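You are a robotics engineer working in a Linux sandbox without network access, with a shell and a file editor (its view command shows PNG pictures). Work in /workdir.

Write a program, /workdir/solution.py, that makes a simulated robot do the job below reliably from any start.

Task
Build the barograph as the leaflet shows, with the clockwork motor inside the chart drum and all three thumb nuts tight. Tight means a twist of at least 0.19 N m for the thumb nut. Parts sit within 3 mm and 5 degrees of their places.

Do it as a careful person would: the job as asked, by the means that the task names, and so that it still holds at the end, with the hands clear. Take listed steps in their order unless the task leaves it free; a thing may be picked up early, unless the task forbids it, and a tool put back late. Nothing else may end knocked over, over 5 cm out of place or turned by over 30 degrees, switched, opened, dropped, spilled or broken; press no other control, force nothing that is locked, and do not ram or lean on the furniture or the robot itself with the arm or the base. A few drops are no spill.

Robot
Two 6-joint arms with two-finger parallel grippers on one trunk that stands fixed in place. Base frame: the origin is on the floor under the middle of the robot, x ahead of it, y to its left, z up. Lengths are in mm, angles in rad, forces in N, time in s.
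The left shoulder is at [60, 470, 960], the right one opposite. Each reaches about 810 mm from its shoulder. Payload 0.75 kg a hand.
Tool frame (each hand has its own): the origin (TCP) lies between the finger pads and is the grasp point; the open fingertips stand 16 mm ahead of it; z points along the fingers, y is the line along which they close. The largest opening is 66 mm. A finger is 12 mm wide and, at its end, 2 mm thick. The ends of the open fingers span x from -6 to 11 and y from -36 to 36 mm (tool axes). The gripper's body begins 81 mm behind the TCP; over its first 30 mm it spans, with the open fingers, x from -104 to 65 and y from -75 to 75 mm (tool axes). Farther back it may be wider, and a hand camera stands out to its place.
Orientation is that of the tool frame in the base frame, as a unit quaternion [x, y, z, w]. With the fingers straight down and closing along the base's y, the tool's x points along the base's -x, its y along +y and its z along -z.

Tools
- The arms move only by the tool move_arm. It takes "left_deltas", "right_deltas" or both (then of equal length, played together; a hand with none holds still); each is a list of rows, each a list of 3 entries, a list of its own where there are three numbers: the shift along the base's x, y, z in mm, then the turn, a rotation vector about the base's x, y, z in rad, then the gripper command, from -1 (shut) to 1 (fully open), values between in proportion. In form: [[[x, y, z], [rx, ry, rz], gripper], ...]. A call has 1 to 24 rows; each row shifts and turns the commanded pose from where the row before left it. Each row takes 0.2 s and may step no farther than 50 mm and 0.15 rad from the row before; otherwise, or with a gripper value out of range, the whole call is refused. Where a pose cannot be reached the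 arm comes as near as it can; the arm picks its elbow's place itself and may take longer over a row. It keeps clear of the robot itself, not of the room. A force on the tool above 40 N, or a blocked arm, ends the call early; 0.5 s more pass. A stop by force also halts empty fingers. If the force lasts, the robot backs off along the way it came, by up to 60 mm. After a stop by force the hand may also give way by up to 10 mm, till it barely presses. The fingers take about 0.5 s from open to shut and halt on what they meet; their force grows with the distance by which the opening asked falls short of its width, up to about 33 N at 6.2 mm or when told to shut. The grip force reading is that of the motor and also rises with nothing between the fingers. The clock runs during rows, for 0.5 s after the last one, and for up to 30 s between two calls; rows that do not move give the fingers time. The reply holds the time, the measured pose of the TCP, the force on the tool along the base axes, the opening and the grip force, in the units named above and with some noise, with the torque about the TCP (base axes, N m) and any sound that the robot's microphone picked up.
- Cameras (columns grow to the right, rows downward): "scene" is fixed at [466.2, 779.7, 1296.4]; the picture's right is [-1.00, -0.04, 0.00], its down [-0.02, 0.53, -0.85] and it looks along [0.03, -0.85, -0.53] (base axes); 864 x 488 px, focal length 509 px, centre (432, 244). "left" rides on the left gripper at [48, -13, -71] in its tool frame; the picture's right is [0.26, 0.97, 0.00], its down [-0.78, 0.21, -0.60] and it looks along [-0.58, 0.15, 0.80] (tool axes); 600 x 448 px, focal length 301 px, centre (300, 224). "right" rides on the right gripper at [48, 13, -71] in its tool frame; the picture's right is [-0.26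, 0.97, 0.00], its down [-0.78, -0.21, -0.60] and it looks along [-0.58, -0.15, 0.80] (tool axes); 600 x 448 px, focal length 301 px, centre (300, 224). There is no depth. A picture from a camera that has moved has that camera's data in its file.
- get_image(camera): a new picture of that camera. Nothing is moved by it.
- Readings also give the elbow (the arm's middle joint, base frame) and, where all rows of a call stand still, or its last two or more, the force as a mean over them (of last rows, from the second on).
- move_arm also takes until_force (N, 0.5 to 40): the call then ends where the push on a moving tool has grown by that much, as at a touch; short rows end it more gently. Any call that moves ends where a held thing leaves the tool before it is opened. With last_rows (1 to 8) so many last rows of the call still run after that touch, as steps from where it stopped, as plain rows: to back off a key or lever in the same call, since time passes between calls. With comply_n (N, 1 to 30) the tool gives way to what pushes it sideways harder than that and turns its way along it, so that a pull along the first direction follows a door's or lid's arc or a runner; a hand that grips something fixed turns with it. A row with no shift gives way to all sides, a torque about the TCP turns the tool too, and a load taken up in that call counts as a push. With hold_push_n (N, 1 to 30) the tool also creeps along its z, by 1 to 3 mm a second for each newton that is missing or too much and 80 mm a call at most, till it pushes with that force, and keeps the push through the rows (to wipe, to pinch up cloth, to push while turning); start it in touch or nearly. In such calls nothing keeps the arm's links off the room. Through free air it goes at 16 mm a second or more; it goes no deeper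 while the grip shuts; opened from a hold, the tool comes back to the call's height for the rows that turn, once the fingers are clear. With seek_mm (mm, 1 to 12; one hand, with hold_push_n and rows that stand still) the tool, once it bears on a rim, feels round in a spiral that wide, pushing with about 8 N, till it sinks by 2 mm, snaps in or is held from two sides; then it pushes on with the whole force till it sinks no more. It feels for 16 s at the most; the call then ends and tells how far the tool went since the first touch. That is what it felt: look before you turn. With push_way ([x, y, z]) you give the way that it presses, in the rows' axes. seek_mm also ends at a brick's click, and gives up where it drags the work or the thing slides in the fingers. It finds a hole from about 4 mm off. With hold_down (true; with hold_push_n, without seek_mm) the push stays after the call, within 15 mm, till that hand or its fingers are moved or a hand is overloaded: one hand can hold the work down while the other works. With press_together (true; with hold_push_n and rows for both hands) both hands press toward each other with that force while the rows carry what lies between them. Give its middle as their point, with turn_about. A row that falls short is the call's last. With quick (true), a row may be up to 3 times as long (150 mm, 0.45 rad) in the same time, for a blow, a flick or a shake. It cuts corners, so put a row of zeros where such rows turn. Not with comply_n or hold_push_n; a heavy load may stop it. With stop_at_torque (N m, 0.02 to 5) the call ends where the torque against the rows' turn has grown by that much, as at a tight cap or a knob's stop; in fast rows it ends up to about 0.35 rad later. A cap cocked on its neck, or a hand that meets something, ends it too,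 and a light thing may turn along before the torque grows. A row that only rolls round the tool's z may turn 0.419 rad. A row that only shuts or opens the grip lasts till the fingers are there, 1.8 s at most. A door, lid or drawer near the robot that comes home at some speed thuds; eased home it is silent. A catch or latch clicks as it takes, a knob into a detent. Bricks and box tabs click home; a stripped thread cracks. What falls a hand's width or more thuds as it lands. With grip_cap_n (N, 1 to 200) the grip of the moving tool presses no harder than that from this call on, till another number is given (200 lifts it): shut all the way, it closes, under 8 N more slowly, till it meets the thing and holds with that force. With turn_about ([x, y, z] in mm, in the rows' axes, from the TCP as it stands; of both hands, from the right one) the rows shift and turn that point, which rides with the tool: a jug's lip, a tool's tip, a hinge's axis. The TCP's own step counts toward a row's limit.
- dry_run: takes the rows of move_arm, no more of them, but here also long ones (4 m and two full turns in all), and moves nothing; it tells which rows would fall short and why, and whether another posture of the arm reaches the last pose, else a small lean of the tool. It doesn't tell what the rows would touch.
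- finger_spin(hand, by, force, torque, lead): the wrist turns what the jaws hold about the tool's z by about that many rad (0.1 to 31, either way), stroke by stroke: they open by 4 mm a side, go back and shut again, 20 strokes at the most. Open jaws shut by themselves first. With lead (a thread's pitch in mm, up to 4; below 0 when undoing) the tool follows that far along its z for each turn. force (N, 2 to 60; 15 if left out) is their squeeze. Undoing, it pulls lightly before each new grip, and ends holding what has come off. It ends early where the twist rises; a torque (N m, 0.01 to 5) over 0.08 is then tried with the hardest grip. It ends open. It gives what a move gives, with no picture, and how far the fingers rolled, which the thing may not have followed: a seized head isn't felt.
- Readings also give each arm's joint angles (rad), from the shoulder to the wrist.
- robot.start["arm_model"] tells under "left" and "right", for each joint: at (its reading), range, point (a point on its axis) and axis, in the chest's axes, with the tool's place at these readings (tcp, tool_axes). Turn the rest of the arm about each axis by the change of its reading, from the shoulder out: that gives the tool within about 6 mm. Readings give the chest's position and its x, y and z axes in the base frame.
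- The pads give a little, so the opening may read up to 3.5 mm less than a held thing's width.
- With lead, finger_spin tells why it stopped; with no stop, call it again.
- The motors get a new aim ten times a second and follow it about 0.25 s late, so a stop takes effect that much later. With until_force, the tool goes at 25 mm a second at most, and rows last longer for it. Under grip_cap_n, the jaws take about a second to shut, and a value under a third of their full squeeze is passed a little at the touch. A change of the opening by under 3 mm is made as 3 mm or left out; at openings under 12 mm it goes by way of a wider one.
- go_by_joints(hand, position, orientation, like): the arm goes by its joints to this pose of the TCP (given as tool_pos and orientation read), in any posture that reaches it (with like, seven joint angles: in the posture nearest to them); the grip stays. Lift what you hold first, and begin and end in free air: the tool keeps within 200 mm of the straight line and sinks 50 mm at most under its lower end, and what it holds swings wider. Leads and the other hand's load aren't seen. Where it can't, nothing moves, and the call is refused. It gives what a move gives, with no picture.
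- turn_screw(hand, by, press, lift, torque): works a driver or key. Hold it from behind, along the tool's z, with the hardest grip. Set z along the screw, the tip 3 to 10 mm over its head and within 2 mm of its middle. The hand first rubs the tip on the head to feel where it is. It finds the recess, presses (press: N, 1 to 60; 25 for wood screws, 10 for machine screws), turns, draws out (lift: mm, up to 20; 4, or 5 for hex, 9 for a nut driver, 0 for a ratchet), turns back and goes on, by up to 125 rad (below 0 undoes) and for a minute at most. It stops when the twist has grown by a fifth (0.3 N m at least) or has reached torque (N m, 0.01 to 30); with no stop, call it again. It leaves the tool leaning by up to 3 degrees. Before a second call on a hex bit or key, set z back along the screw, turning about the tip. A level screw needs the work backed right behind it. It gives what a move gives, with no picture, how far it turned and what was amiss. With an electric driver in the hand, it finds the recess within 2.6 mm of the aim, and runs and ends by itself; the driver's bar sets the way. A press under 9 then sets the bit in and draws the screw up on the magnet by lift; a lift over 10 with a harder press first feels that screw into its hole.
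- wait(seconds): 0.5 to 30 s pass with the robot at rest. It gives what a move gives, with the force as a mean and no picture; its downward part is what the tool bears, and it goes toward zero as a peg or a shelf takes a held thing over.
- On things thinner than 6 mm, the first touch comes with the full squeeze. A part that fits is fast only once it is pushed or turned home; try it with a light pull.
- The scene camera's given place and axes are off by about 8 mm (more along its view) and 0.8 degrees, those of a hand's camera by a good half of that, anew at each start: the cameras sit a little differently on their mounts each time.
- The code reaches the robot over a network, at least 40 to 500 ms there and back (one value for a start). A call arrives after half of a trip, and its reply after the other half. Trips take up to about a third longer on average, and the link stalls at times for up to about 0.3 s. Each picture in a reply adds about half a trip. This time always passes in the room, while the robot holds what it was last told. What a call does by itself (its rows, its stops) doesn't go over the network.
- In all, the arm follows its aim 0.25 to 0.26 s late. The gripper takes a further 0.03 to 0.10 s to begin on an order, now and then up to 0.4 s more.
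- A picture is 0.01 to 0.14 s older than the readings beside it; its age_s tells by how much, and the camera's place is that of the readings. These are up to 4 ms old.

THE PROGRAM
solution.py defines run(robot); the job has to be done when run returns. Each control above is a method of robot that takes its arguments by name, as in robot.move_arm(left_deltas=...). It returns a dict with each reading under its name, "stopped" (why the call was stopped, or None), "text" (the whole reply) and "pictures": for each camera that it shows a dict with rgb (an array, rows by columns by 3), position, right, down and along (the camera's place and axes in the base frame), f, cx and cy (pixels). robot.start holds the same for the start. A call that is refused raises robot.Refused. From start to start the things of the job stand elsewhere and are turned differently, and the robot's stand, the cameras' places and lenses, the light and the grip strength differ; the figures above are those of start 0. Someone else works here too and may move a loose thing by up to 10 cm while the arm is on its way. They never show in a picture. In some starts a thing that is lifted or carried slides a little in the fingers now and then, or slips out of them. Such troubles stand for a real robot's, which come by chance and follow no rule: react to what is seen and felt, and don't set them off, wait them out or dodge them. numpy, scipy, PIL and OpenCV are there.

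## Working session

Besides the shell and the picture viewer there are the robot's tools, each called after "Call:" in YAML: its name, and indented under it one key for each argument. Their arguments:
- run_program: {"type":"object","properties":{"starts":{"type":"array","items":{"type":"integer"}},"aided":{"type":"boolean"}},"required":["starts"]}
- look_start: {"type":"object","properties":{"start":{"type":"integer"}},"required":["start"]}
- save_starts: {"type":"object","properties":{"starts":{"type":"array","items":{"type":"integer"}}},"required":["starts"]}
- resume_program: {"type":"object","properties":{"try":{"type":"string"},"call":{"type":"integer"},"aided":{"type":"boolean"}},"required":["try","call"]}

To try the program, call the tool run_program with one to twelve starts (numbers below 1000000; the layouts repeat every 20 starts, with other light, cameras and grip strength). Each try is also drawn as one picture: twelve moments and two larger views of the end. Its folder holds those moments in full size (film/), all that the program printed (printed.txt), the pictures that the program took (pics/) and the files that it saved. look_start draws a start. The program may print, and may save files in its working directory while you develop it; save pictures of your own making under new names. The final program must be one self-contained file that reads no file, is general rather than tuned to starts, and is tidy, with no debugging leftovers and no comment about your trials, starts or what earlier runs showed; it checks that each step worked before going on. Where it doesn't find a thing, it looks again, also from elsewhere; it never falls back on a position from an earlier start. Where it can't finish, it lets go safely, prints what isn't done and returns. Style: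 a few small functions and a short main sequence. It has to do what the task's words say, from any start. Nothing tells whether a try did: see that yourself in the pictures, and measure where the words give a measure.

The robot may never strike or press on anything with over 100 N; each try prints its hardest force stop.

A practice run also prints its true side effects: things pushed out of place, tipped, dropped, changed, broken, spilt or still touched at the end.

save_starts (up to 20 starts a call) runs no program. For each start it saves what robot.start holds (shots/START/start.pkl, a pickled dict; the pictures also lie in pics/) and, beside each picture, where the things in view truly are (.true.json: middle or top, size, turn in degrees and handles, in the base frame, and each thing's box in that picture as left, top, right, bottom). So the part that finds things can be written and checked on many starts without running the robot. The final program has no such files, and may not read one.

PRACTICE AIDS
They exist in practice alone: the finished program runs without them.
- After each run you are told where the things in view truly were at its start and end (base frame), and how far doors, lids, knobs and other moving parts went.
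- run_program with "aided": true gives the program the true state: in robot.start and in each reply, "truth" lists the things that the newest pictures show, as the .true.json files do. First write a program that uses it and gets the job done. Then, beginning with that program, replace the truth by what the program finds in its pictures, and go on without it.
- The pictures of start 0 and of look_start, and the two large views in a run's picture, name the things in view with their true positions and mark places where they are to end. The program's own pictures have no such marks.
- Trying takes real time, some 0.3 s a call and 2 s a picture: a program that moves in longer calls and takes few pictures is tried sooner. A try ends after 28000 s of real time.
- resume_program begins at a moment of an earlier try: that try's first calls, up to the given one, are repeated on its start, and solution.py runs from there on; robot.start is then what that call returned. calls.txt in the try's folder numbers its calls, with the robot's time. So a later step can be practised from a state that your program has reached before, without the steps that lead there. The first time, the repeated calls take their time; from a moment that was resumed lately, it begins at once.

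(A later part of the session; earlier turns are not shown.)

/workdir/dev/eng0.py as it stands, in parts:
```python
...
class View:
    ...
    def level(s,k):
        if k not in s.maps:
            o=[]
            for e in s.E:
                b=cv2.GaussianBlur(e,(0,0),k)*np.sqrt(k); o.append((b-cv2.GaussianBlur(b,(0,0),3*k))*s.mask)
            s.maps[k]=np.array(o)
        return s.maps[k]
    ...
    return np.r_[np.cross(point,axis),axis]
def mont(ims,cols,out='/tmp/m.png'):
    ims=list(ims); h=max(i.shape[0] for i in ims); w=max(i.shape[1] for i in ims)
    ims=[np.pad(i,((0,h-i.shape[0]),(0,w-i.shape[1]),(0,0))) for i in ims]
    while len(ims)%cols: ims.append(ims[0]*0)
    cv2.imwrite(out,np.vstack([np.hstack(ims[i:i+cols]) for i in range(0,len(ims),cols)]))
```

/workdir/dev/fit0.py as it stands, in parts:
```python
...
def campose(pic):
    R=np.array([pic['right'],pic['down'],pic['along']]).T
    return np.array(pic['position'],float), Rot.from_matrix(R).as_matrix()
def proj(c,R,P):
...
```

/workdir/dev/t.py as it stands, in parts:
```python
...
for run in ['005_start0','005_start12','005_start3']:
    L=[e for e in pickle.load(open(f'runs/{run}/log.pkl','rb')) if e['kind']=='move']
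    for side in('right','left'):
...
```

```bash
cd /workdir; cut -c1-150 runs/006_start0/out.txt | sed -n '1,200p' | grep -v '^still' | sed -n '8,75p'
```

```text
tiny [599.1 -92.5 959.1] [ -8. -10.  17.  31. -13. -33.] [-11.1 -10.5  -0.7] [0.14, -0.12, 0.04] None 23.6
tiny [599.1 -92.5 959.1] [ -8. -10.  17.  31. -13. -33.] [-10.6 -10.4  -2. ] [0.16, -0.08, 0.09] None 24.4
tiny [599.1 -92.5 959.1] [ -8. -10.  17.  31. -13. -33.] [-11.7 -10.2  -1.9] [0.15, -0.08, 0.08] None 25.2
tiny [599.1 -92.5 959.1] [ -8. -10.  17.  31. -13. -33.] [-12.1 -10.6  -0.6] [0.14, -0.09, 0.04] None 26.0
tiny [599.1 -92.5 959.1] [ -8. -10.  17.  31. -13. -33.] [-11.7  -9.7  -1.7] [0.15, -0.1, 0.05] None 26.9
tiny [599.1 -92.5 959.1] [ -8. -10.  17.  31. -13. -33.] [-12.1  -9.8  -1.7] [0.13, -0.1, 0.05] None 27.7
dn [599.2 -92.5 957.5] [ -7.  -8.  20.  20. -17. -19.] [-5.6 -4.4  1.7] [-0.13, 0.24, -0.06] None 29.5
dn [600.1 -91.4 956.9] [ -8.  -6.  22.  19. -29. -16.] [3.3 2.8 4. ] [-0.14, 0.19, -0.1] None 31.3
dn [599.8 -90.7 955.5] [ -6.  -5.  27.  12. -35.  -9.] [3.4 3.3 4.2] [-0.1, 0.2, -0.09] None 33.1
dn [599.5 -91.1 951.6] [ -6.  -2.  33.   7. -41.  -3.] [-0.7  0.2  1.8] [-0.11, 0.13, -0.07] None 34.9
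dn [599.6 -91.1 949. ] [ -6.   1.  37.   4. -47.   1.] [4.  1.4 3.8] [-0.09, 0.23, -0.09] None 36.8
dn [599.8 -91.1 944.7] [ -6.   6.  43.  -2. -57.   8.] [ 1.3 -0.1  4.1] [-0.11, 0.17, -0.12] None 38.6
dn [600.  -90.8 943.3] [ -6.   7.  47.  -5. -65.  12.] [3.2 1.6 4.5] [-0.12, 0.19, -0.11] None 40.5
dn [599.7 -90.3 939.9] [ -5.  11.  52. -11. -73.  20.] [2.5 2.5 4.1] [-0.11, 0.22, -0.11] None 42.3
dn [599.7 -90.3 937.2] [ -5.  15.  53. -13. -74.  20.] [1.7 1.2 4.2] [-0.1, 0.23, -0.13] None 44.1
dn [599.2 -90.8 934.9] [ -5.  15.  61. -19. -81.  29.] [2.8 2.8 3.3] [-0.15, 0.2, -0.1] None 45.9
dn [599.3 -91.  930.6] [ -6.  20.  66. -22. -89.  33.] [-0.8 -0.8  2.6] [-0.14, 0.17, -0.12] None 47.7
dn [599.6 -90.8 927.4] [ -5.  24.  70. -30. -98.  42.] [2.6 3.9 3.9] [-0.14, 0.2, -0.11] None 49.5
dn [599.4 -90.9 924.8] [  -5.   26.   75.  -35. -105.   48.] [1.1 1.5 3.5] [-0.15, 0.18, -0.1] None 51.4
dn [599.3 -90.8 921.4] [  -5.   30.   80.  -41. -113.   55.] [2.8 2.  3.1] [-0.13, 0.21, -0.09] None 53.2
up [599.1 -90.6 921.3] [  -5.   30.   81.  -42. -114.   54.] [-1.6 -2.   0.7] [0.07, -0.15, 0.03] None 55.1
up [598.7 -91.2 920.6] [  -5.   30.   80.  -37. -109.   50.] [-1.2 -1.3  0. ] [0.13, -0.18, 0.13] None 57.0
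up [597.8 -91.8 919.7] [  -5.   30.   80.  -34. -101.   47.] [-8.  -5.6 -0.8] [0.11, -0.19, 0.11] None 58.9
up [596.9 -92.4 918.4] [ -5.  30.  81. -28. -97.  40.] [-7.  -5.7 -1.9] [0.12, -0.16, 0.08] None 60.7
up [597.1 -92.4 920.1] [ -5.  29.  76. -21. -90.  33.] [-4.  -2.8 -1.7] [0.05, -0.13, 0.06] None 62.5
up [596.7 -92.9 919.5] [ -6.  31.  71. -15. -80.  24.] [-5.  -4.4 -3.3] [0.15, -0.17, 0.07] None 64.4
up [596.4 -93.1 920.5] [ -5.  29.  69. -13. -74.  22.] [-5.9 -5.4 -3. ] [0.18, -0.2, 0.05] None 66.3
up [596.9 -92.8 922. ] [ -6.  31.  61.  -6. -66.  14.] [-3.9 -3.8 -3.5] [0.11, -0.17, 0.07] None 68.1
up [597.4 -92.6 924.6] [ -6.  30.  54.  -1. -59.   8.] [-5.7 -5.1 -4.5] [0.14, -0.18, 0.09] None 69.9
up [596.6 -93.  924.1] [ -5.  29.  54.  -2. -52.   9.] [-4.  -4.  -4.1] [0.06, -0.15, 0.1] None 71.7
up [597.1 -92.5 926. ] [ -5.  31.  43.   7. -42.  -3.] [-4.2 -3.9 -4.5] [0.16, -0.17, 0.06] None 73.5
up [597.  -92.5 927.7] [ -5.  30.  38.  10. -33.  -6.] [-2.3 -1.5 -5.5] [0.16, -0.16, 0.1] None 75.4
up [597.5 -92.  930.4] [ -4.  30.  29.  13. -24.  -9.] [-3.4 -2.7 -5.1] [0.14, -0.17, 0.08] None 77.2
up [597.9 -91.7 932.1] [ -5.  31.  21.  21. -17. -19.] [-2.5 -2.9 -5.2] [0.13, -0.18, 0.09] None 79.0
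x+ [597.9 -91.7 932.1] [ -5.  31.  21.  21. -17. -19.] [-3.8 -2.7 -5.1] [0.11, -0.2, 0.06] None 80.4
x+ [598.7 -90.9 934.5] [ -5.  30.  15.  24. -17. -22.] [-4.1 -3.2 -3.9] [0.11, -0.17, 0.1] None 81.8
x+ [598.9 -90.8 935.6] [ -5.  29.  15.  23. -17. -21.] [-4.8 -3.6 -4.8] [0.12, -0.16, 0.11] None 83.2
x+ [600.1 -89.8 939.2] [ -5.  30.   4.  26. -12. -26.] [-5.2 -4.6 -4.8] [0.13, -0.22, 0.06] None 84.7
x+ [600.1 -89.8 939.3] [ -5.  29.   4.  26. -12. -26.] [-5.7 -5.5 -3.3] [0.1, -0.19, 0.09] None 86.1
x+ [601.5 -88.4 943.6] [ -5.  31. -12.  28.  -3. -29.] [-7.6 -6.  -3.7] [0.08, -0.21, 0.08] None 87.5
x+ [602.1 -87.9 946.1] [ -4.  29. -14.  26.  -6. -27.] [-8.1 -7.  -3.6] [0.1, -0.18, 0.06] None 89.0
x+ [603.4 -87.1 949.4] [ -6.  29. -23.  33.  -4. -37.] [-9.7 -8.4 -2.8] [0.14, -0.23, 0.1] None 90.4
x+ [604.  -86.8 951.3] [ -5.  30. -29.  32.   1. -36.] [-10.7  -7.9  -2.6] [0.11, -0.19, 0.07] None 91.9
x+ [604.5 -86.5 952.8] [ -6.  31. -36.  35.   6. -39.] [-11.6  -8.6  -2.5] [0.11, -0.2, 0.1] None 93.3
x- [604.8 -87.1 953.6] [ -7.  30. -37.  37.   8. -42.] [-9.1 -7.5 -1.6] [0.01, -0.06, 0.03] None 94.7
x- [605.  -87.2 952.9] [ -7.  31. -36.  35.   6. -39.] [6.8 5.8 2.6] [-0.12, 0.22, -0.1] None 96.1
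x- [605.  -87.2 952.7] [ -7.  31. -36.  36.   5. -41.] [7.8 6.4 3.1] [-0.09, 0.19, -0.09] None 97.5
x- [603.9 -88.2 950.1] [ -7.  29. -26.  35.   3. -39.] [8.2 6.6 2.5] [-0.14, 0.19, -0.12] None 99.0
x- [603.1 -88.6 947.4] [ -6.  30. -21.  28.   1. -32.] [9.  8.1 1.7] [-0.14, 0.21, -0.09] None 100.4
x- [603.1 -88.6 947.4] [ -6.  30. -21.  28.   1. -32.] [9.9 8.9 1.2] [-0.17, 0.22, -0.08] None 101.8
x- [602.4 -89.5 944.3] [ -7.  30. -11.  29.  -5. -31.] [10.4  7.6  0.8] [-0.16, 0.23, -0.13] None 103.3
x- [601.9 -90.  942.9] [ -7.  30.  -8.  27.  -5. -29.] [10.9  9.6  0.8] [-0.13, 0.2, -0.1] None 104.7
x- [600.8 -90.7 939.6] [ -7.  29.   3.  28. -12. -30.] [12.2  9.6  0.4] [-0.13, 0.24, -0.09] None 106.1
x- [599.8 -91.3 936.3] [ -6.  31.  10.  23. -13. -24.] [12.8 11.2 -0.1] [-0.14, 0.24, -0.09] None 107.5
dnF [599.5 -91.4 931.9] [ -7.  30.  28.  12. -37. -11.] [11.2  9.7 -0.2] [-0.15, 0.19, -0.1] None 109.1
dnF [598.6 -91.9 925.7] [ -6.  30.  53.  -8. -66.  14.] [8.8 7.2 0.9] [-0.14, 0.2, -0.07] None 110.8
dnF [598.7 -92.1 922.8] [ -6.  30.  68. -25. -87.  35.] [6.  4.7 1.8] [-0.13, 0.17, -0.07] None 112.5
dnF [599.6 -90.8 922.4] [  -5.   30.   77.  -39. -110.   52.] [3.6 2.3 4.2] [-0.1, 0.18, -0.11] None 114.1
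upF [597.4 -92.6 919.3] [ -6.  30.  78. -25. -94.  36.] [-8.1 -6.4 -2.5] [0.12, -0.22, 0.08] stopped in row 5 (right hand): the force on the tool chan
upF [597.3 -92.6 922.2] [ -6.  30.  64. -10. -73.  18.] [-6.2 -5.2 -1.9] [0.12, -0.19, 0.07] None 119.2
upF [597.5 -92.1 926.9] [ -5.  30.  44.   5. -46.  -1.] [-5.3 -3.6 -4.2] [0.12, -0.16, 0.07] None 120.8
upF [596.9 -92.8 928.9] [ -5.  30.  32.  16. -23. -13.] [-0.9 -2.9 -5.6] [0.12, -0.2, 0.05] None 122.4
comply [596.9 -92.8 928.9] [ -5.  30.  32.  16. -23. -13.] [ 0.2  0.5 -4.7] [0.1, -0.12, 0.05] None 124.0
comply [596.9 -92.8 928.9] [ -5.  30.  32.  16. -23. -13.] [ 0.3  0.4 -5. ] [0.13, -0.14, 0.03] None 125.6
gbj [598.2 -92.9 933.7] [-1. 31. 16. -4. -3.  3.] [-4.2 -4.3 -2.7] [0.17, -0.07, 0.08] None 128.2
right cmd [ 470. -100.  850.] d 426 err [ -1.2  -4.6 -24. ] dq [-2. 48. -9. 12.  8. -3.] F [ 7.6  8.4 -5.4] w 0.0 None t 131.4
right cmd [ 470. -100.  768.] d 428 err [-3.2 -2.  -4.8] dq [ 3.  5.  6. 12.  3.  1.] F [-2.3 -3.4  3.8] w 0.0 None t 132.6
push [ 480.2 -103.3  762.4] [  155.    79.   628. -1299.  -308.  1503.] [-7.3 -6.4  4.2] [-0.13, -0.19, -0.08] None 134.2
```

```bash
cd /workdir; cat dev/kcal.py | head -60; python3 - <<'E'
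import pickle
b=pickle.load(open('/tmp/ba.pkl','rb')); print(type(b), len(b))
for k in (b if isinstance(b,dict) else range(len(b))): print(k,type(b[k]), getattr(b[k],'shape',None) or (len(b[k]) if hasattr(b[k],'__len__') else ''))
E
```

```text
from eng0 import *
BA=pickle.load(open('/tmp/ba.pkl','rb')); DATA={}
for run,(Rs,ts,X,g,K,O) in BA.items():
    P=pics('runs/'+run); cnt=np.bincount(O[:,0].astype(int),minlength=len(P))
    for side in('right','left'):
        D=[]
        for i,e in enumerate(P):
            if e['cam']!=side or cnt[i]<80: continue
            c,Rc=campose(e['pic']); p,Rt=pose(e['rep'],side); D.append(dict(tag=e['tag'],c=c,Rc=Rc,p=p,Rt=Rt,ct=-Rs[i].T@ts[i]+[592-g['vA']+19,-50,-2],Rct=Rs[i].T))
        mR=Rot.from_matrix([d['Rt'].T@d['Rc'] for d in D]).mean().as_matrix(); mc=np.mean([d['Rt'].T@(d['c']-d['p']) for d in D],0)
        for d in D:
            Rt=d['Rc']@mR.T; d['q']=ik(side,d['p'],Rt)[0]
        DATA[run,side]=(D,mR,mc)
print(mc,mR,Rot.from_matrix(mR).as_rotvec().round(4).tolist())
def levers(side,q):
    p,R,J=fk(side,q,True); w=p-R[:,2]*L3; g=np.array([0,0,-1.])
    def tq(pt): return (J[:3]+np.cross(J[3:].T,pt-p).T).T@g
    return tq(w)*[0,1,1,0,0,0]/500,tq(w+R[:,2]*100)/100*[0,0,0,1,1,0],(tq(p+R[:,0]*100)-tq(p))/100
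def fit(extra,ne,show=False):
    keys=list(DATA)
    def res(x,full=False):
        r=[];out={}
        for j,k in enumerate(keys):
            D,mR,mc=DATA[k]; y=x[ne+18*j:][:18]; rr=[]
            for d in D:
                p,R=fk(k[1],d['q']+y[:6]+extra(k[1],d,x[:ne])); Rw=rv(y[15:18])
                rr.append(np.r_[(1+x[ne-1-j//2])*Rw@(p+R@(mc+y[6:9])-[592,-50,800])+[592,-50,800]+y[12:15]-d['ct'],R.T@logR(Rw@R@mR@rv(y[9:12])@d['Rct'].T)*200])
            out[k]=np.array(rr); r+=[out[k].ravel()*3,y/np.r_[[.05]*6,[4]*3,[.007]*3,[2]*3,[.005]*3]]
        return out if full else np.concatenate(r)
    sp=np.zeros((len(res(np.zeros(ne+18*len(keys)))),ne+18*len(keys)),bool); sp[:,:ne]=1; o=0
    for j,k in enumerate(keys): n=len(DATA[k][0])*6+18; sp[o:o+n,ne+18*j:ne+18*j+18]=1; o+=n
    s=least_squares(res,np.zeros(ne+18*len(keys)),jac_sparsity=sp,x_scale='jac',max_nfev=15,tr_options=dict(atol=1e-12,btol=1e-12,maxiter=2000))
    print('extra deg',np.degrees(s.x[:ne-3]),100*s.x[ne-3:ne])
    for j,(k,r) in enumerate(res(s.x,True).items()):
        y=s.x[ne+18*j:][:18]; print(k,'off',np.degrees(y[:6]).round(1),'mount',y[6:9].round(1),np.degrees(y[9:12]).round(1),'W',y[12:15].round(1),np.degrees(y[15:]).round(1),'rms',r.std(0)[:3],np.degrees(r.std(0)[3:]/200))
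    return s.x,res(s.x,True)
if __name__=='__main__':
    fit(lambda s,d,x:0,3)
    def ex(s,d,x):
        if 'lv' not in d: d['lv']=levers(s,d['q'])
        a,b,c=d['lv']; return a*[0,x[0],x[1],0,0,0]+b*[0,0,0,x[2],x[3],0]+c*[0,0,0,0,0,x[4]]
    x,r=fit(ex,8)
    k=list(DATA)[0]
    for d,e in zip(DATA[k][0][-10:],r[k][-10:]): print(d['tag'],d['q'],e[:3].round(1),np.degrees(e[3:]/200))
<class 'dict'> 3
005_start0 <class 'tuple'> 6
005_start12 <class 'tuple'> 6
005_start3 <class 'tuple'> 6
```

```bash
mkdir -p /workdir/src; cd /workdir; cat > src/a_geo.py <<'E'
import cv2
import numpy as np
from numpy.linalg import inv, norm
from scipy.optimize import least_squares
from scipy.spatial import ConvexHull
from scipy.spatial.transform import Rotation

X, Y, Z = np.eye(3)
DEG = np.pi / 180


# ---------------------------------------------------------------- poses (4 x 4, mm)

def pose(place=(0, 0, 0), turn=(0, 0, 0)):
    """Pose(s) from a place and a rotation vector."""
    place, turn = np.broadcast_arrays(np.asarray(place, float), np.asarray(turn, float))
    out = np.zeros(place.shape[:-1] + (4, 4))
    out[..., :3, :3] = Rotation.from_rotvec(turn.reshape(-1, 3).copy()).as_matrix().reshape(place.shape + (3,))
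    out[..., :3, 3], out[..., 3, 3] = place, 1
    return out


def spin(axis, angle):
    return pose(turn=np.multiply.outer(angle, axis))


def from_six(six):
    return pose(six[..., :3], six[..., 3:])


def to_six(frame):
    return np.concatenate([frame[..., :3, 3], Rotation.from_matrix(frame[..., :3, :3]).as_rotvec()], -1)


def carry(frame, points):
    return np.asarray(points) @ np.swapaxes(frame[..., :3, :3], -1, -2) + frame[..., None, :3, 3]


def tool_pose(place, heading, lean):
    """Fingers down, then leaning forward by `lean` toward the compass `heading`; they close level."""
    return pose(place, heading * Z) @ spin(Y, np.pi - lean)


# ---------------------------------------------------------------- the arms' geometry

UPPER_ARM, FOREARM, HAND, ELBOW_OFFSET = 305.9, 300.0, 199.7, 0.1974
SHOULDER = {'left': np.array([60, 470, 960.]), 'right': np.array([60, -470, 960.])}
MIRROR = {'left': -1, 'right': 1}


def forward(side, joints):
    """Tool pose(s) at these six joint angles."""
    q, s = np.moveaxis(joints, -1, 0), MIRROR[side]
    return (pose(SHOULDER[side]) @ spin(Z, s * q[0]) @ spin(Y, q[1] + ELBOW_OFFSET) @ pose(UPPER_ARM * Z)
            @ spin(Y, q[2] - ELBOW_OFFSET) @ pose(FOREARM * Z) @ spin(Z, s * q[3]) @ spin(Y, q[4])
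            @ spin(Z, s * q[5]) @ pose(HAND * Z))


def wrist(side, tool):
    return tool[:3, 3] - HAND * tool[:3, 2] - SHOULDER[side]


def backward(side, tool):
    """Joint angles (elbow up) for a tool pose."""
    w, s = wrist(side, tool), MIRROR[side]
    bend = np.arccos(np.clip((w @ w - UPPER_ARM**2 - FOREARM**2) / (2 * UPPER_ARM * FOREARM), -1, 1))
    waist = np.arctan2(w[1], w[0])
    rise = np.arctan2(norm(w[:2]), w[2]) - np.arctan2(FOREARM * np.sin(bend), UPPER_ARM + FOREARM * np.cos(bend))
    m = inv(spin(Z, waist) @ spin(Y, rise + bend)) @ tool
    return np.array([s * waist, rise - ELBOW_OFFSET, bend + ELBOW_OFFSET, s * np.arctan2(m[1, 2], m[0, 2]),
                     np.arccos(m[2, 2]), s * np.arctan2(m[2, 1], -m[2, 0])])

E
cat > src/b_vis.py <<'E'

# ---------------------------------------------------------------- shapes made of convex solids

ANY, ON_RED, RED, DARK = range(4)   # how a solid's outline shows: any change, or this change of log colour
TINTS = np.array([[0, 0, 0], [-3, 3, 0], [3, -3, 0], [-.6, -.6, -.6]], 'f4')


class Solid:
    """A convex body: corners, face planes, and points along its edges with the two faces that meet there."""

    def __init__(self, corners, tint=ANY, top=np.inf, foot=-np.inf):
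        hull = ConvexHull(corners)
        self.corners, self.planes = np.array(corners, float), np.unique(hull.equations.round(5), axis=0)
        rows = []
        for i, j, k in zip(*np.nonzero(hull.neighbors > np.arange(len(hull.neighbors))[:, None]) * 1, []):
            pass
        self.edges = rows
E
cat > src/b_vis.py <<'E'

# ---------------------------------------------------------------- shapes made of convex solids

ANY, ON_RED, RED, DARK = range(4)   # an outline shows as any change, or as this change of log colour
TINTS = np.array([[0, 0, 0], [-3, 3, 0], [3, -3, 0], [-.6, -.6, -.6]], 'f4')


class Solid:
    """A convex body: corners, face planes, and points along its edges with the faces that meet there."""

    def __init__(self, corners, tint=ANY, show='all'):
        hull = ConvexHull(corners)
        self.corners, self.planes = hull.points, np.unique(hull.equations.round(4), axis=0)
        face, corner = np.nonzero(hull.neighbors > np.arange(len(hull.neighbors))[:, None])
        one, two = hull.equations[face, :3], hull.equations[hull.neighbors[face, corner], :3]
        a, b = (hull.points[hull.simplices[face, (corner + k) % 3]] for k in (1, 2))
        kind = np.where(abs(a - b)[:, 2] > 0.01, 'side', np.where(a[:, 2] > hull.points[:, 2].mean(), 'top', 'foot'))
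        count = np.ceil(norm(a - b, axis=1) / 4).astype(int)
        count *= ((one * two).sum(1) < 0.9999) & np.array([show == 'all' or k in show for k in kind])
        i = np.repeat(np.arange(len(count)), count)
        along = (np.arange(len(i)) - np.repeat(np.cumsum(count) - count, count) + 0.5) / count[i]
        self.edges = np.c_[a[i] + along[:, None] * (b - a)[i], one[i], two[i],
                           norm(a - b, axis=1)[i] / count[i], np.full(len(i), tint)]


def rod(radius, z0, z1, at=(0, 0), top_radius=None, **looks):
    a = np.linspace(0, 2 * np.pi, 24 + 4 * int(radius / 5), endpoint=False)
    return Solid(np.vstack([np.c_[at[0] + r * np.cos(a), at[1] + r * np.sin(a), z + 0 * a]
                            for r, z in ((radius, z0), (top_radius or radius, z1))]), **looks)


def block(half_x, half_y, z0, z1, at=(0, 0), **looks):
    return Solid([(at[0] + x, at[1] + y, z) for x in (-half_x, half_x) for y in (-half_y, half_y)
                  for z in (z0, z1)], **looks)


def outline(shape, eye):
    """The edge points of a shape that are seen from `eye`: place, direction, length, tint."""
    e = np.vstack([s.edges for s in shape])
    one, two = (((eye - e[:, :3]) * e[:, k:k + 3]).sum(1) > 0 for k in (3, 6))
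    crease = ((e[:, 3:6] * e[:, 6:9]).sum(1) < 0.8) & (e[:, 10] == ANY)
    way = np.cross(e[:, 3:6], e[:, 6:9]) * np.where(one, 1, -1)[:, None]
    e = np.c_[e[:, :3], way / norm(way, axis=1, keepdims=True), e[:, 9:]][(one != two) | (one & crease)]
    for s in shape:
        at_point = e[:, :3] @ s.planes[:, :3].T + s.planes[:, 3] + 0.1
        slope = s.planes[:, :3] @ eye + s.planes[:, 3] + 0.1 - at_point
        crossing = -at_point / np.where(abs(slope) < 1e-9, 1e-9, slope)
        e = e[np.where(slope < 0, crossing, 0).max(1).clip(0) >= np.where(slope >= 0, crossing, 1).min(1)]
    return e


# ---------------------------------------------------------------- fitting a shape to a picture

def contrast(change, tint):
    grey = change.mean(-1, keepdims=True)
    return np.where(tint.any(-1), (change * tint).sum(-1).clip(0), norm(2 * change - grey, axis=-1))


class View:
    """A picture as colour gradients, with a mask of what the fingers and their load leave free."""

    def __init__(self, picture):
        self.rgb, self.focal = picture['rgb'], picture['f']
        self.centre = np.array([picture['cx'], picture['cy']]) - 0.5
        smooth = cv2.GaussianBlur(np.log(self.rgb.astype('f4') + 20), (0, 0), 0.9)
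        self.slopes = [cv2.Sobel(smooth, -1, dx, 1 - dx, scale=1 / 8) for dx in (1, 0)]
        self.free = np.pad(np.ones(np.array(self.rgb.shape[:2]) - 6, 'f4'), 3)
        self.fields = {}

    def pixels(self, points):
        return points[..., :2] / points[..., 2:].clip(3) * self.focal + self.centre

    def cover(self, solids, frame, margin):
        for s in solids:
            hull = cv2.convexHull(self.pixels(carry(frame, s.corners)).round().astype('i4'))
            cv2.fillConvexPoly(self.free, hull, 0)
            cv2.polylines(self.free, [hull], True, 0, 2 * margin)
        self.fields = {}

    def project(self, edges, frame):
        """Pixel, inward normal and weight of each edge point, for pose(s) in the camera's frame."""
        points = carry(frame, edges[:, :3])
        at = self.pixels(points)
        way = (self.pixels(points + edges[:, 3:6] @ np.swapaxes(frame[..., :3, :3], -1, -2)) - at)
        size = norm(way, axis=-1, keepdims=True) + 1e-9
        return at, way[..., ::-1] * [1, -1] / size, (size[..., 0] * edges[:, 6] / 4).clip(0, 1)

    def field(self, tint, blur):
        """How much more edge than usual lies near each pixel, for 16 directions."""
        if (tint, 0) not in self.fields:
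            e = np.array([contrast(self.slopes[0] * float(np.cos(a)) + self.slopes[1] * float(np.sin(a)), TINTS[tint])
                          for a in np.arange(16) * np.pi / 8])
            e = (e - 1.5 * np.maximum(np.roll(e, 4, 0), np.roll(e, -4, 0))).clip(0)
            self.fields[tint, 0] = np.moveaxis(e**2 / (e**2 + 0.06**2) * self.free, 0, 2).astype('f4', order='C')
        if (tint, blur) not in self.fields:
            near = cv2.GaussianBlur(self.fields[tint, 0], (0, 0), blur) * blur**0.5
            self.fields[tint, blur] = (near - cv2.blur(near, (8 * blur + 1,) * 2)) * self.free[..., None]
        return self.fields[tint, blur]

    def score(self, edges, frames, blur):
        at, normal, weight = self.project(edges, frames)
        col, row = (at[..., k].round().astype(int).clip(0, self.free.shape[1 - k] - 1) for k in (0, 1))
        way = (np.arctan2(normal[..., 1], normal[..., 0]) * 8 / np.pi).round().astype(int) % 16
        return sum((self.field(int(t), blur)[row, col, way] * weight)[:, edges[:, 7] == t].sum(1)
                   for t in np.unique(edges[:, 7]))

    def search(self, shape, frame, basis, seed=0):
        """The likeliest offset, in units of `basis`, found by sampling ever closer round the best guesses."""
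        rng, edges = np.random.default_rng(seed), outline(shape, inv(frame)[:3, 3])
        share = min(1, 200 / len(edges))
        edges = edges[rng.random(len(edges)) < share]
        guesses = rng.normal(size=(4000, len(basis)))
        for blur in (8, 8, 4, 4, 2, 2, 1):
            merit = self.score(edges, frame @ from_six(guesses @ basis), blur) - 0.2 * share * (guesses**2).sum(1)
            best = guesses[np.argsort(-merit)[:40]]
            steps = rng.multivariate_normal(0 * best[0], 0.4 * np.cov(best.T) + 1e-5 * np.eye(len(basis)), 1200)
            guesses = np.vstack([best, best[rng.integers(40, size=1200)] + steps * rng.uniform(.2, 1, (1200, 1))])
        return best[0]

    def nearest_edges(self, at, normal, tints, reach):
        """For each point: how far along its normal the best edge lies, how clear it is, and if it is in sight."""
        steps = np.arange(-reach, reach + 0.1, 0.5)
        change = 0
        for side in (-1.5, 0, 1.5):
            p = (at[:, None] + steps[:, None] * normal[:, None] + side * normal[:, None, ::-1] * [1, -1]).astype('f4')
            change += sum(cv2.remap(self.slopes[k], p, None, cv2.INTER_LINEAR) * normal[:, None, k:k + 1] for k in (0, 1))
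        free = cv2.remap(self.free, p, None, cv2.INTER_NEAREST).min(1)
        g = contrast(change / 3, TINTS[tints.astype(int), None])
        a, b, c = g[:, :-2], g[:, 1:-1], g[:, 2:]
        clear = b**2 / (b**2 + 0.04**2) * ((b > a) & (b >= c))
        offset = steps[1:-1] + (0.25 * (a - c) / np.minimum(a - 2 * b + c, -1e-6)).clip(-1, 1)
        pick = np.arange(len(at)), np.argmax(clear * np.exp(-(steps[1:-1] / reach)**2), 1)
        return offset[pick], clear[pick], free

    def fit(self, shape, frame, spread, wide=False, seed=0):
        """Fits a shape's pose in the camera's frame, given a guess and its covariance (in the shape's axes).
        Returns the pose, its covariance and the share of the visible outline that lies on edges."""
        basis = np.linalg.cholesky(spread + 1e-12 * np.eye(6)).T
        x = self.search(shape, frame, basis, seed) if wide else np.zeros(6)
        for reach in (3, 3, 2, 2, 2) if wide else (6, 5, 4, 3, 3, 2, 2):
            now = frame @ from_six(x @ basis)
            edges = outline(shape, inv(now)[:3, 3])
            at, normal, weight = self.project(edges, now)
            offset, clear, free = self.nearest_edges(at, normal, edges[:, 7], reach)
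            nudged = self.project(edges, frame @ from_six((x + 1e-3 * np.eye(6)) @ basis))[0]
            slope, step = ((nudged - at) * normal).sum(-1).T / 1e-3, np.zeros(6)
            for _ in range(6):
                trust = weight * free * clear / (1 + ((offset - slope @ step) / (0.4 * reach))**2)**2
                firmness = slope.T @ (slope * trust[:, None]) + np.eye(6)
                step = np.linalg.solve(firmness, slope.T @ (trust * offset) - x)
            x = x + step
        self.last = edges, at + offset[:, None] * normal, normal, trust, weight * free
        return frame @ from_six(x @ basis), basis.T @ inv(firmness) @ basis, trust.sum() / ((weight * free).sum() + 8)

E
cat > dev/lib.py <<'E'
import sys,pickle,time,glob
for f in sorted(glob.glob('/workdir/src/[a-y]_*.py')): exec(compile(open(f).read(),f,'exec'))
np.set_printoptions(precision=2,suppress=True,linewidth=200)
def pics(run): return [e for e in pickle.load(open('/workdir/runs/'+run+'/log.pkl','rb')) if e['kind']=='pic']
def cam_of(pic):
    T=np.eye(4); T[:3,:3]=Rotation.from_matrix(np.array([pic['right'],pic['down'],pic['along']]).T).as_matrix(); T[:3,3]=pic['position']; return T
def mont(ims,cols,out='/tmp/m.png'):
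    ims=list(ims); h=max(i.shape[0] for i in ims); w=max(i.shape[1] for i in ims)
    ims=[np.pad(i,((0,h-i.shape[0]),(0,w-i.shape[1]),(0,0))) for i in ims]
    while len(ims)%cols: ims.append(ims[0]*0)
    cv2.imwrite(out,np.vstack([np.hstack(ims[i:i+cols]) for i in range(0,len(ims),cols)]))
def draw(v,shape,T,s=1,im=None,crop=None,txt='',flip=True):
    if im is None:
        im=v.rgb[...,::-1].copy(); im[v.free==0]=im[v.free==0]*.7+[40,0,0]
        im=cv2.resize(im,None,fx=s,fy=s,interpolation=cv2.INTER_CUBIC)
    e=outline(shape,inv(T)[:3,3]); at,n,w=v.project(e,T); off,cl,fr=v.nearest_edges(at,n,e[:,7],2)
    for i,p in enumerate(at):
        if np.abs(p).max()<2000: cv2.circle(im,tuple(np.rint(((p+.5)*s-.5)*8).astype(int).tolist()),7,(255,255,0) if not fr[i] else (0,255,0) if abs(off[i])<.8 and cl[i]>.3 else (0,0,255),-1,cv2.LINE_AA,3)
    if crop:
        c=((at.min(0)+at.max(0))/2*s).astype(int).clip(0,[600*s,448*s]); im=np.pad(im,((crop,crop),(crop,crop),(0,0)))[c[1]:c[1]+2*crop,c[0]:c[0]+2*crop]
    if flip: im=im[::-1,::-1].copy()
    if txt: cv2.putText(im,txt,(4,14),0,.5,(0,255,255))
    return im
MOUNT={'left':pose((48.4,-12.3,-70.9),(-.543,-.419,1.263)),'right':pose((48.2,12.3,-70.7),(-.4476,-.583,1.7585))}
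E
cat > dev/geom.py <<'E'
from lib import *
G=dict(px=66,py=147,zp=30,tp=2,rx=18.5,ry=-24.5,sp=58,rr=3,zA=144,zB=112,ch=1.5,rt=1.6,rc0=13,rc1=9,zc=38,dx=1.5,dy=103,rD=35.5,zD=33,rs=4,zs=78,wx=44,wy=-127.5,rw=16,rwi=12.5,zw=39,qx=-46.7,qy=-104.3,rq=8.25,zq=56,ht=4,zt=69,sx=60,sy=139,rsc=3,zsc=31,bx=78,by=160,zb0=2,zb1=26)
def plinth(g):
    globals().update(g)
    o=[block(bx,by,zb0,zb1,tint=RED),block(px,py,zp-tp,zp,tint=ON_RED)]
    for k,z in((1,zA),(0,zB),(-1,zA)): o+=[rod(rr,zp,z-ch,(rx,ry+k*sp),show='side'),rod(rr,z-ch,z,(rx,ry+k*sp),rt,show='top side')]
    o+=[rod(rc0,zp,zc,(rx,ry),rc1),rod(rD,zp,zD,(dx,dy),tint=DARK),rod(rs,zD,zs,(dx,dy),show='top side'),rod(rw,zp,zw,(wx,wy)),rod(rwi,zw,zw+.05,(wx,wy),show='top'),rod(rq,zp,zq,(qx,qy)),block(ht,ht,zq,zt,(qx,qy))]
    o+=[rod(rsc,zp,zsc,(a*sx,b*sy),show='top') for a in(-1,1) for b in(-1,1)]
    return o
def finger_mask(P,cam):
    A=np.array([cv2.GaussianBlur(e['pic']['rgb'],(0,0),1) for e in P if e['cam']==cam and e['rep'][cam+'_grip_width']>60]).astype('f4')
    m=(np.median(A[...,0],0)<75)&(np.percentile(A[...,0],90,axis=0)<100)
    m=cv2.morphologyEx(m.astype('u1'),cv2.MORPH_OPEN,np.ones((5,5)))
    return 1-cv2.dilate(m,np.ones((9,9)))
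if __name__=='__main__':
    t=time.time(); S=plinth(G); print(time.time()-t)
    P=pics('005_start0'); ims=[]
    for side in('right','left'):
        m=finger_mask(P,side)
        for e in [e for e in P if e['cam']==side and e['tag']=='rnd'][:6]:
            t=time.time(); v=View(e['pic']); v.free*=m; T=inv(cam_of(e['pic']))@pose((592,-50,740))
            A=inv(T); Ad=np.block([[A[:3,:3],np.cross(A[:3,3],A[:3,:3].T).T],[np.zeros((3,3)),A[:3,:3]]])
            C=Ad@np.diag(np.array([10,10,10,.04,.04,.05])**2)@Ad.T+np.diag(np.array([30,30,3,0,0,.03])**2)
            T,C,q=v.fit(S,T,C,True); print(side,q,time.time()-t,np.sqrt(np.diag(C))*[1,1,1,57,57,57]); ims.append(draw(v,S,T,txt='%.2f'%q))
    mont(ims,3)
E
python3 dev/geom.py
```

```text
0.009720563888549805
right 0.4063870073132852 2.06876540184021 [0.4  0.75 0.44 0.11 0.14 0.1 ]
right 0.458343003066596 1.8120214939117432 [0.19 0.13 0.3  0.09 0.13 0.06]
right 0.47174961259602205 1.951911211013794 [0.43 0.43 0.35 0.1  0.13 0.1 ]
right 0.4689544900180543 1.8164010047912598 [0.43 0.16 0.38 0.12 0.16 0.14]
right 0.44116477230720663 1.9289460182189941 [0.18 0.22 0.29 0.1  0.11 0.07]
right 0.4284775741527532 1.7872755527496338 [0.23 0.12 0.24 0.08 0.14 0.09]
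left 0.40103595072619846 1.8216891288757324 [0.54 0.23 0.36 0.14 0.19 0.2 ]
left 0.409740512788363 1.9635920524597168 [0.3  0.33 0.4  0.12 0.15 0.07]
left 0.44640433260388385 1.8331849575042725 [0.75 0.91 0.8  0.18 0.22 0.15]
left 0.364662924621902 1.9686050415039062 [0.56 0.31 0.33 0.13 0.19 0.23]
left 0.4716465888967428 1.7948672771453857 [0.79 0.76 0.45 0.12 0.18 0.16]
left 0.4080721553435422 1.9100244045257568 [0.49 0.18 0.4  0.14 0.19 0.17]
```

View /tmp/m.png

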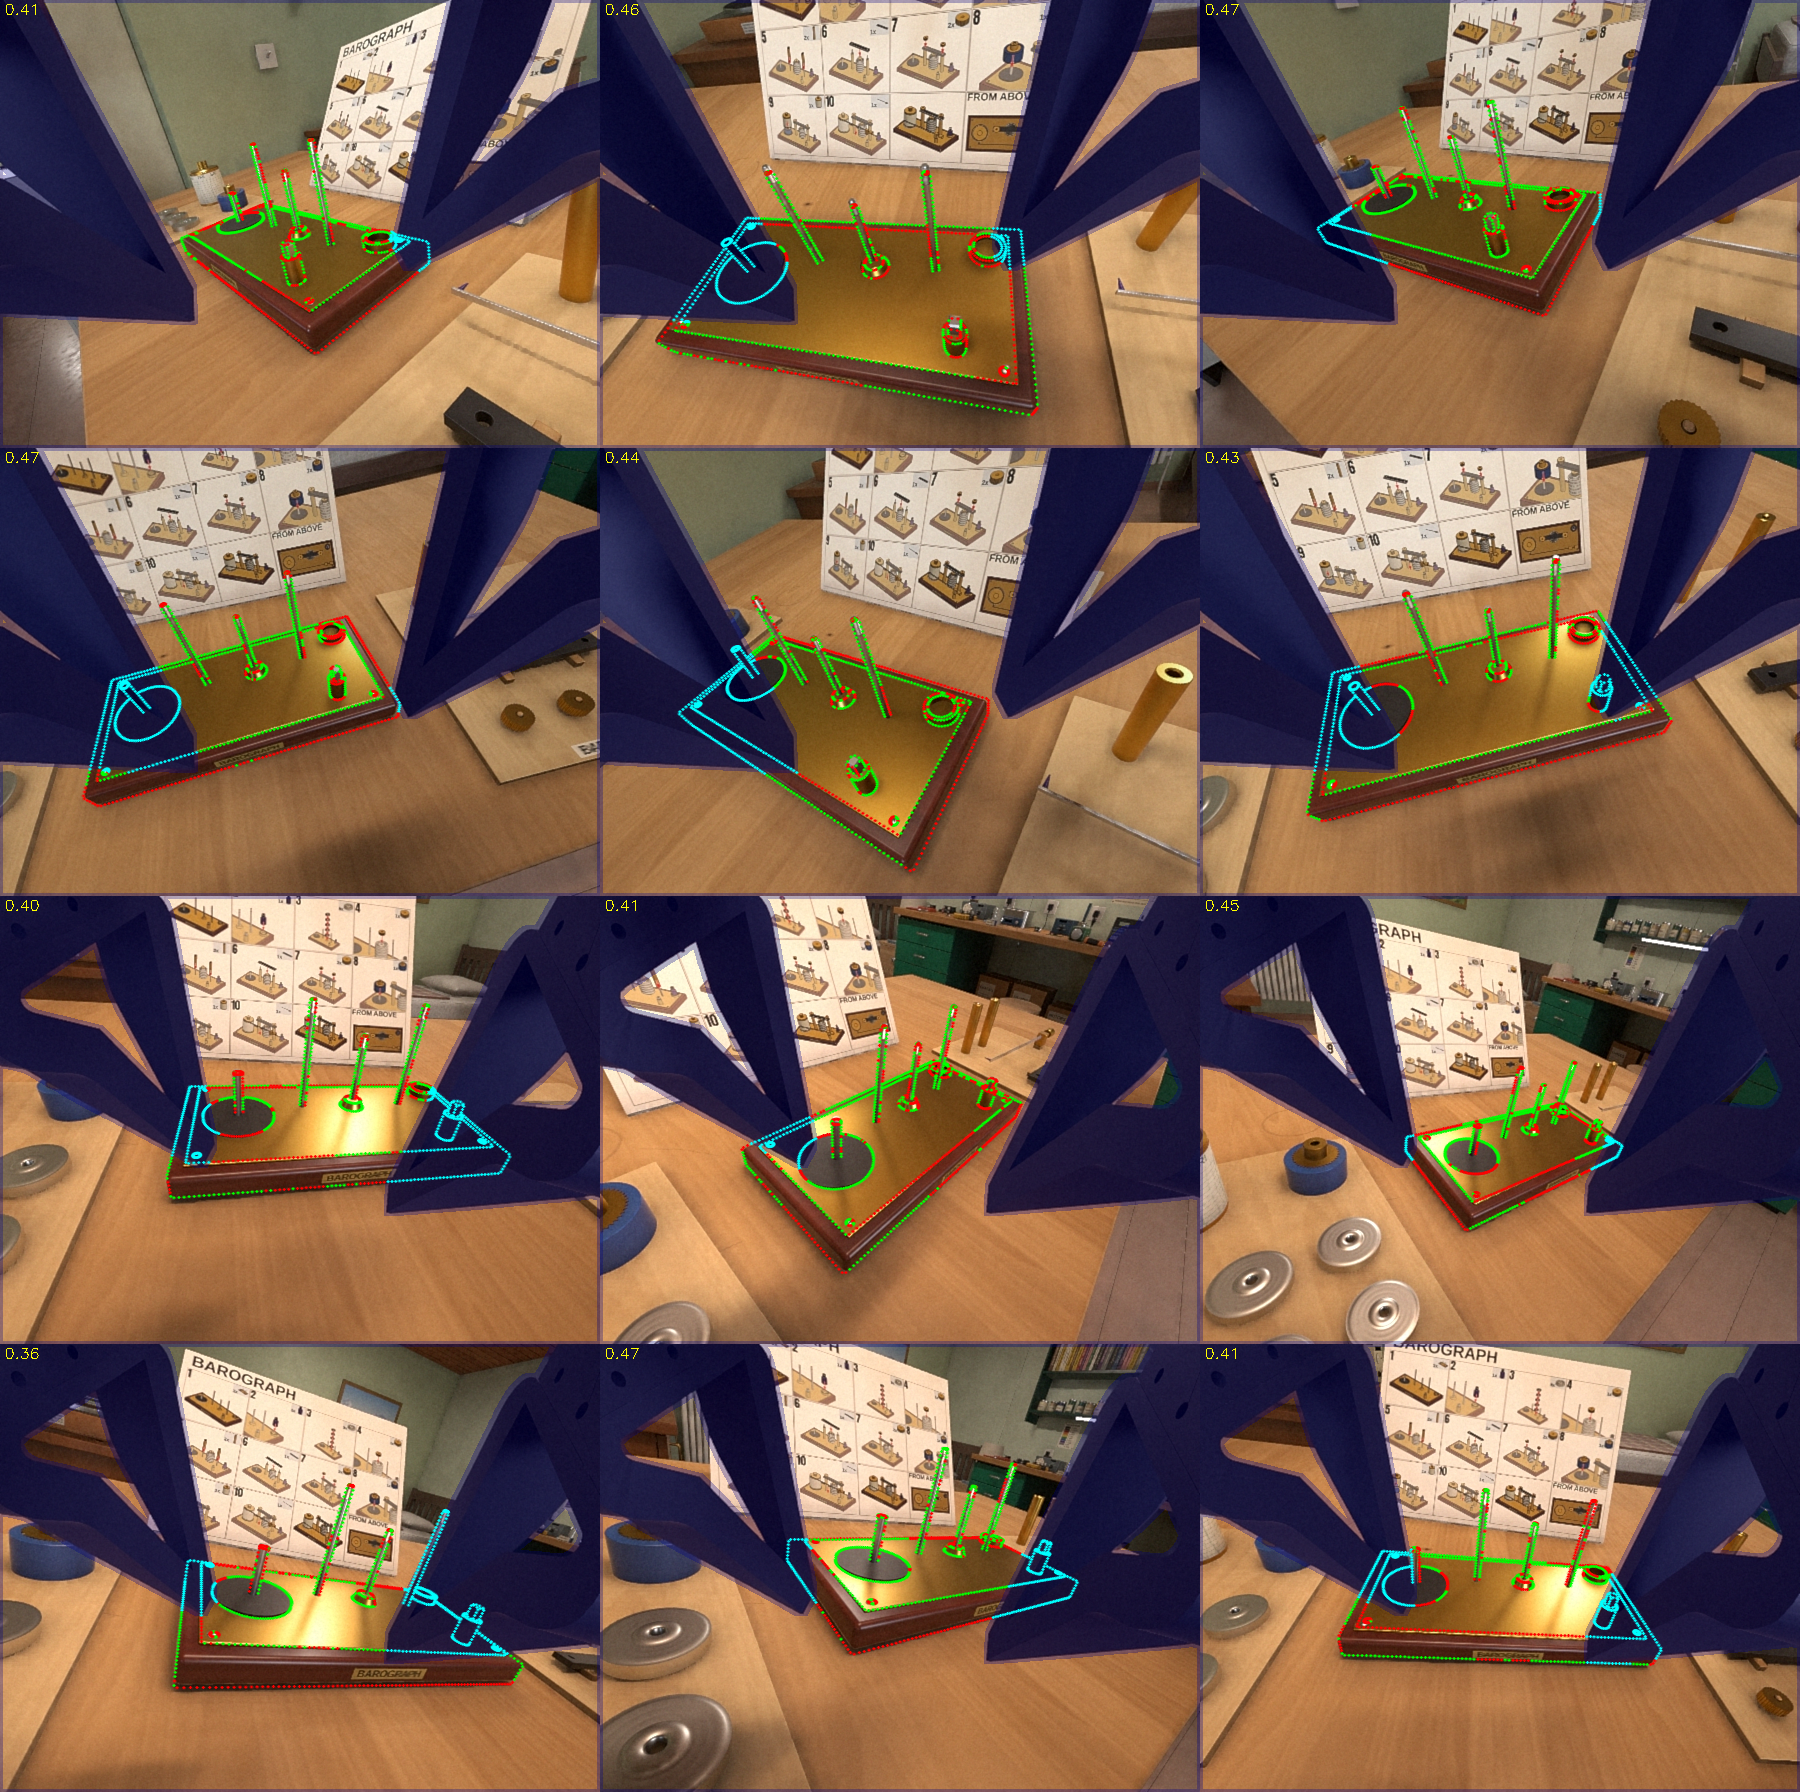

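```bash
cd /workdir; sed -i 's/(e\[:, 10\] == ANY)/(e[:, 10] < ON_RED)/' src/b_vis.py; cat > dev/tune.py <<'E'
from lib import *
def build(spec,tag=False):
    o=[]
    for i,(name,k,x,y,hx,hy,z0,z1,kw) in enumerate(spec):
        s=rod(hx,z0,z1,(x,y),hy,**kw) if k!='b' else block(hx,hy,z0,z1,(x,y),**kw)
        if tag: s.edges[:,10]+=i/1000
        o.append(s)
    return o
def tune(spec,views,reaches=(4,3,3,2,2),prior=1.,free_pose=None,show=True):
    """views: list of [View,T]; returns new spec. free_pose: 6 sigmas, each view's pose is free by that much"""
    spec=[list(s) for s in spec]; n=len(spec)
    for reach in reaches:
        S=build(spec,True); A=np.array([s[2:8] for s in spec],float); kind=np.array([s[1] for s in spec]); D=[]
        for v,T in views:
            e=outline(S,inv(T)[:3,3]); at,nr,w=v.project(e,T); off,cl,fr=v.nearest_edges(at,nr,e[:,7],reach)
            i=np.rint(e[:,7]%1*1000).astype(int); a=A[i]; P=e[:,:3]
            g=np.stack([((v.pixels(carry(T,P+.01*d))-at)*nr).sum(1)/.01 for d in np.eye(3)],1)
            t=((P[:,2]-a[:,4])/(a[:,5]-a[:,4])).clip(0,1); rel=P[:,:2]-a[:,:2]; rad=(g[:,:2]*rel).sum(1)/norm(rel,axis=1); k=kind[i]
            Jl=np.c_[g[:,0],g[:,1],np.where(k=='b',g[:,0]*rel[:,0]/a[:,2],np.where(k=='c',rad*(1-t),rad)),np.where(k=='b',g[:,1]*rel[:,1]/a[:,3],np.where(k=='c',rad*t,0)),g[:,2]*(1-t),g[:,2]*t]
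            J=np.zeros((len(e),6*n)); J[np.arange(len(e))[:,None],6*i[:,None]+np.arange(6)]=Jl
            Jp=np.c_[g,np.cross(P,g)]*(0 if free_pose is None else np.array(free_pose))
            D.append([J,Jp,off,w*cl*fr,i,w*fr,np.zeros(6)])
        x=np.zeros(6*n)
        for _ in range(6):
            H=np.eye(6*n)*prior; b=0*x; keep=[]
            for d in D:
                J,Jp,off,w,i,_,y=d; W=w/(1+((off-J@x-Jp@y)/(.4*reach))**2)**2
                Hp=inv(Jp.T@(Jp*W[:,None])+np.eye(6)); C=J.T@(Jp*W[:,None]); bp=Jp.T@(W*off)
                H+=J.T@(J*W[:,None])-C@Hp@C.T; b+=J.T@(W*off)-C@Hp@bp; keep.append((Hp,C,bp,W))
            x=np.linalg.solve(H,b)
            for d,(Hp,C,bp,W) in zip(D,keep): d[6]=Hp@(bp-C.T@x)
        if free_pose is not None:
            for d,vw in zip(D,views): vw[1]=vw[1]@from_six(d[6]*free_pose)
        A+=x.reshape(n,6)
        for s,a in zip(spec,A):
            if s[1]=='r': a[3]=a[2]
            if a[5]<a[4]+.05: a[4]=a[5]-.05
            s[2:8]=a.tolist()
    sd=np.sqrt(np.diag(inv(H))).reshape(n,6)
    if show:
        for j,s in enumerate(spec):
            q=sum(k[3][d[4]==j].sum() for d,k in zip(D,keep)); tot=sum(d[5][d[4]==j].sum() for d in D)
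            print('%-8s'%s[0],' '.join('%7.2f%s'%(a,'?' if e>.3 else ' ') for a,e in zip(s[2:8],sd[j])),'q %.2f of %d'%(q/(tot+1e-9),tot))
    return spec
E
cd dev; python3 - <<'E' 2>&1 | tail -12
import kcal
x,r=kcal.fit(lambda s,d,x:0,3)
E
```

```text
Traceback (most recent call last):
  File "<stdin>", line 1, in <module>
  File "/workdir/dev/kcal.py", line 4, in <module>
    P=pics('runs/'+run); cnt=np.bincount(O[:,0].astype(int),minlength=len(P))
  File "/workdir/dev/fit0.py", line 14, in pics
    def pics(run): return [e for e in pickle.load(open(run+'/log.pkl','rb')) if e['kind']=='pic']
                                                  ~~~~^^^^^^^^^^^^^^^^^^^^^
FileNotFoundError: [Errno 2] No such file or directory: 'runs/005_start0/log.pkl'
```

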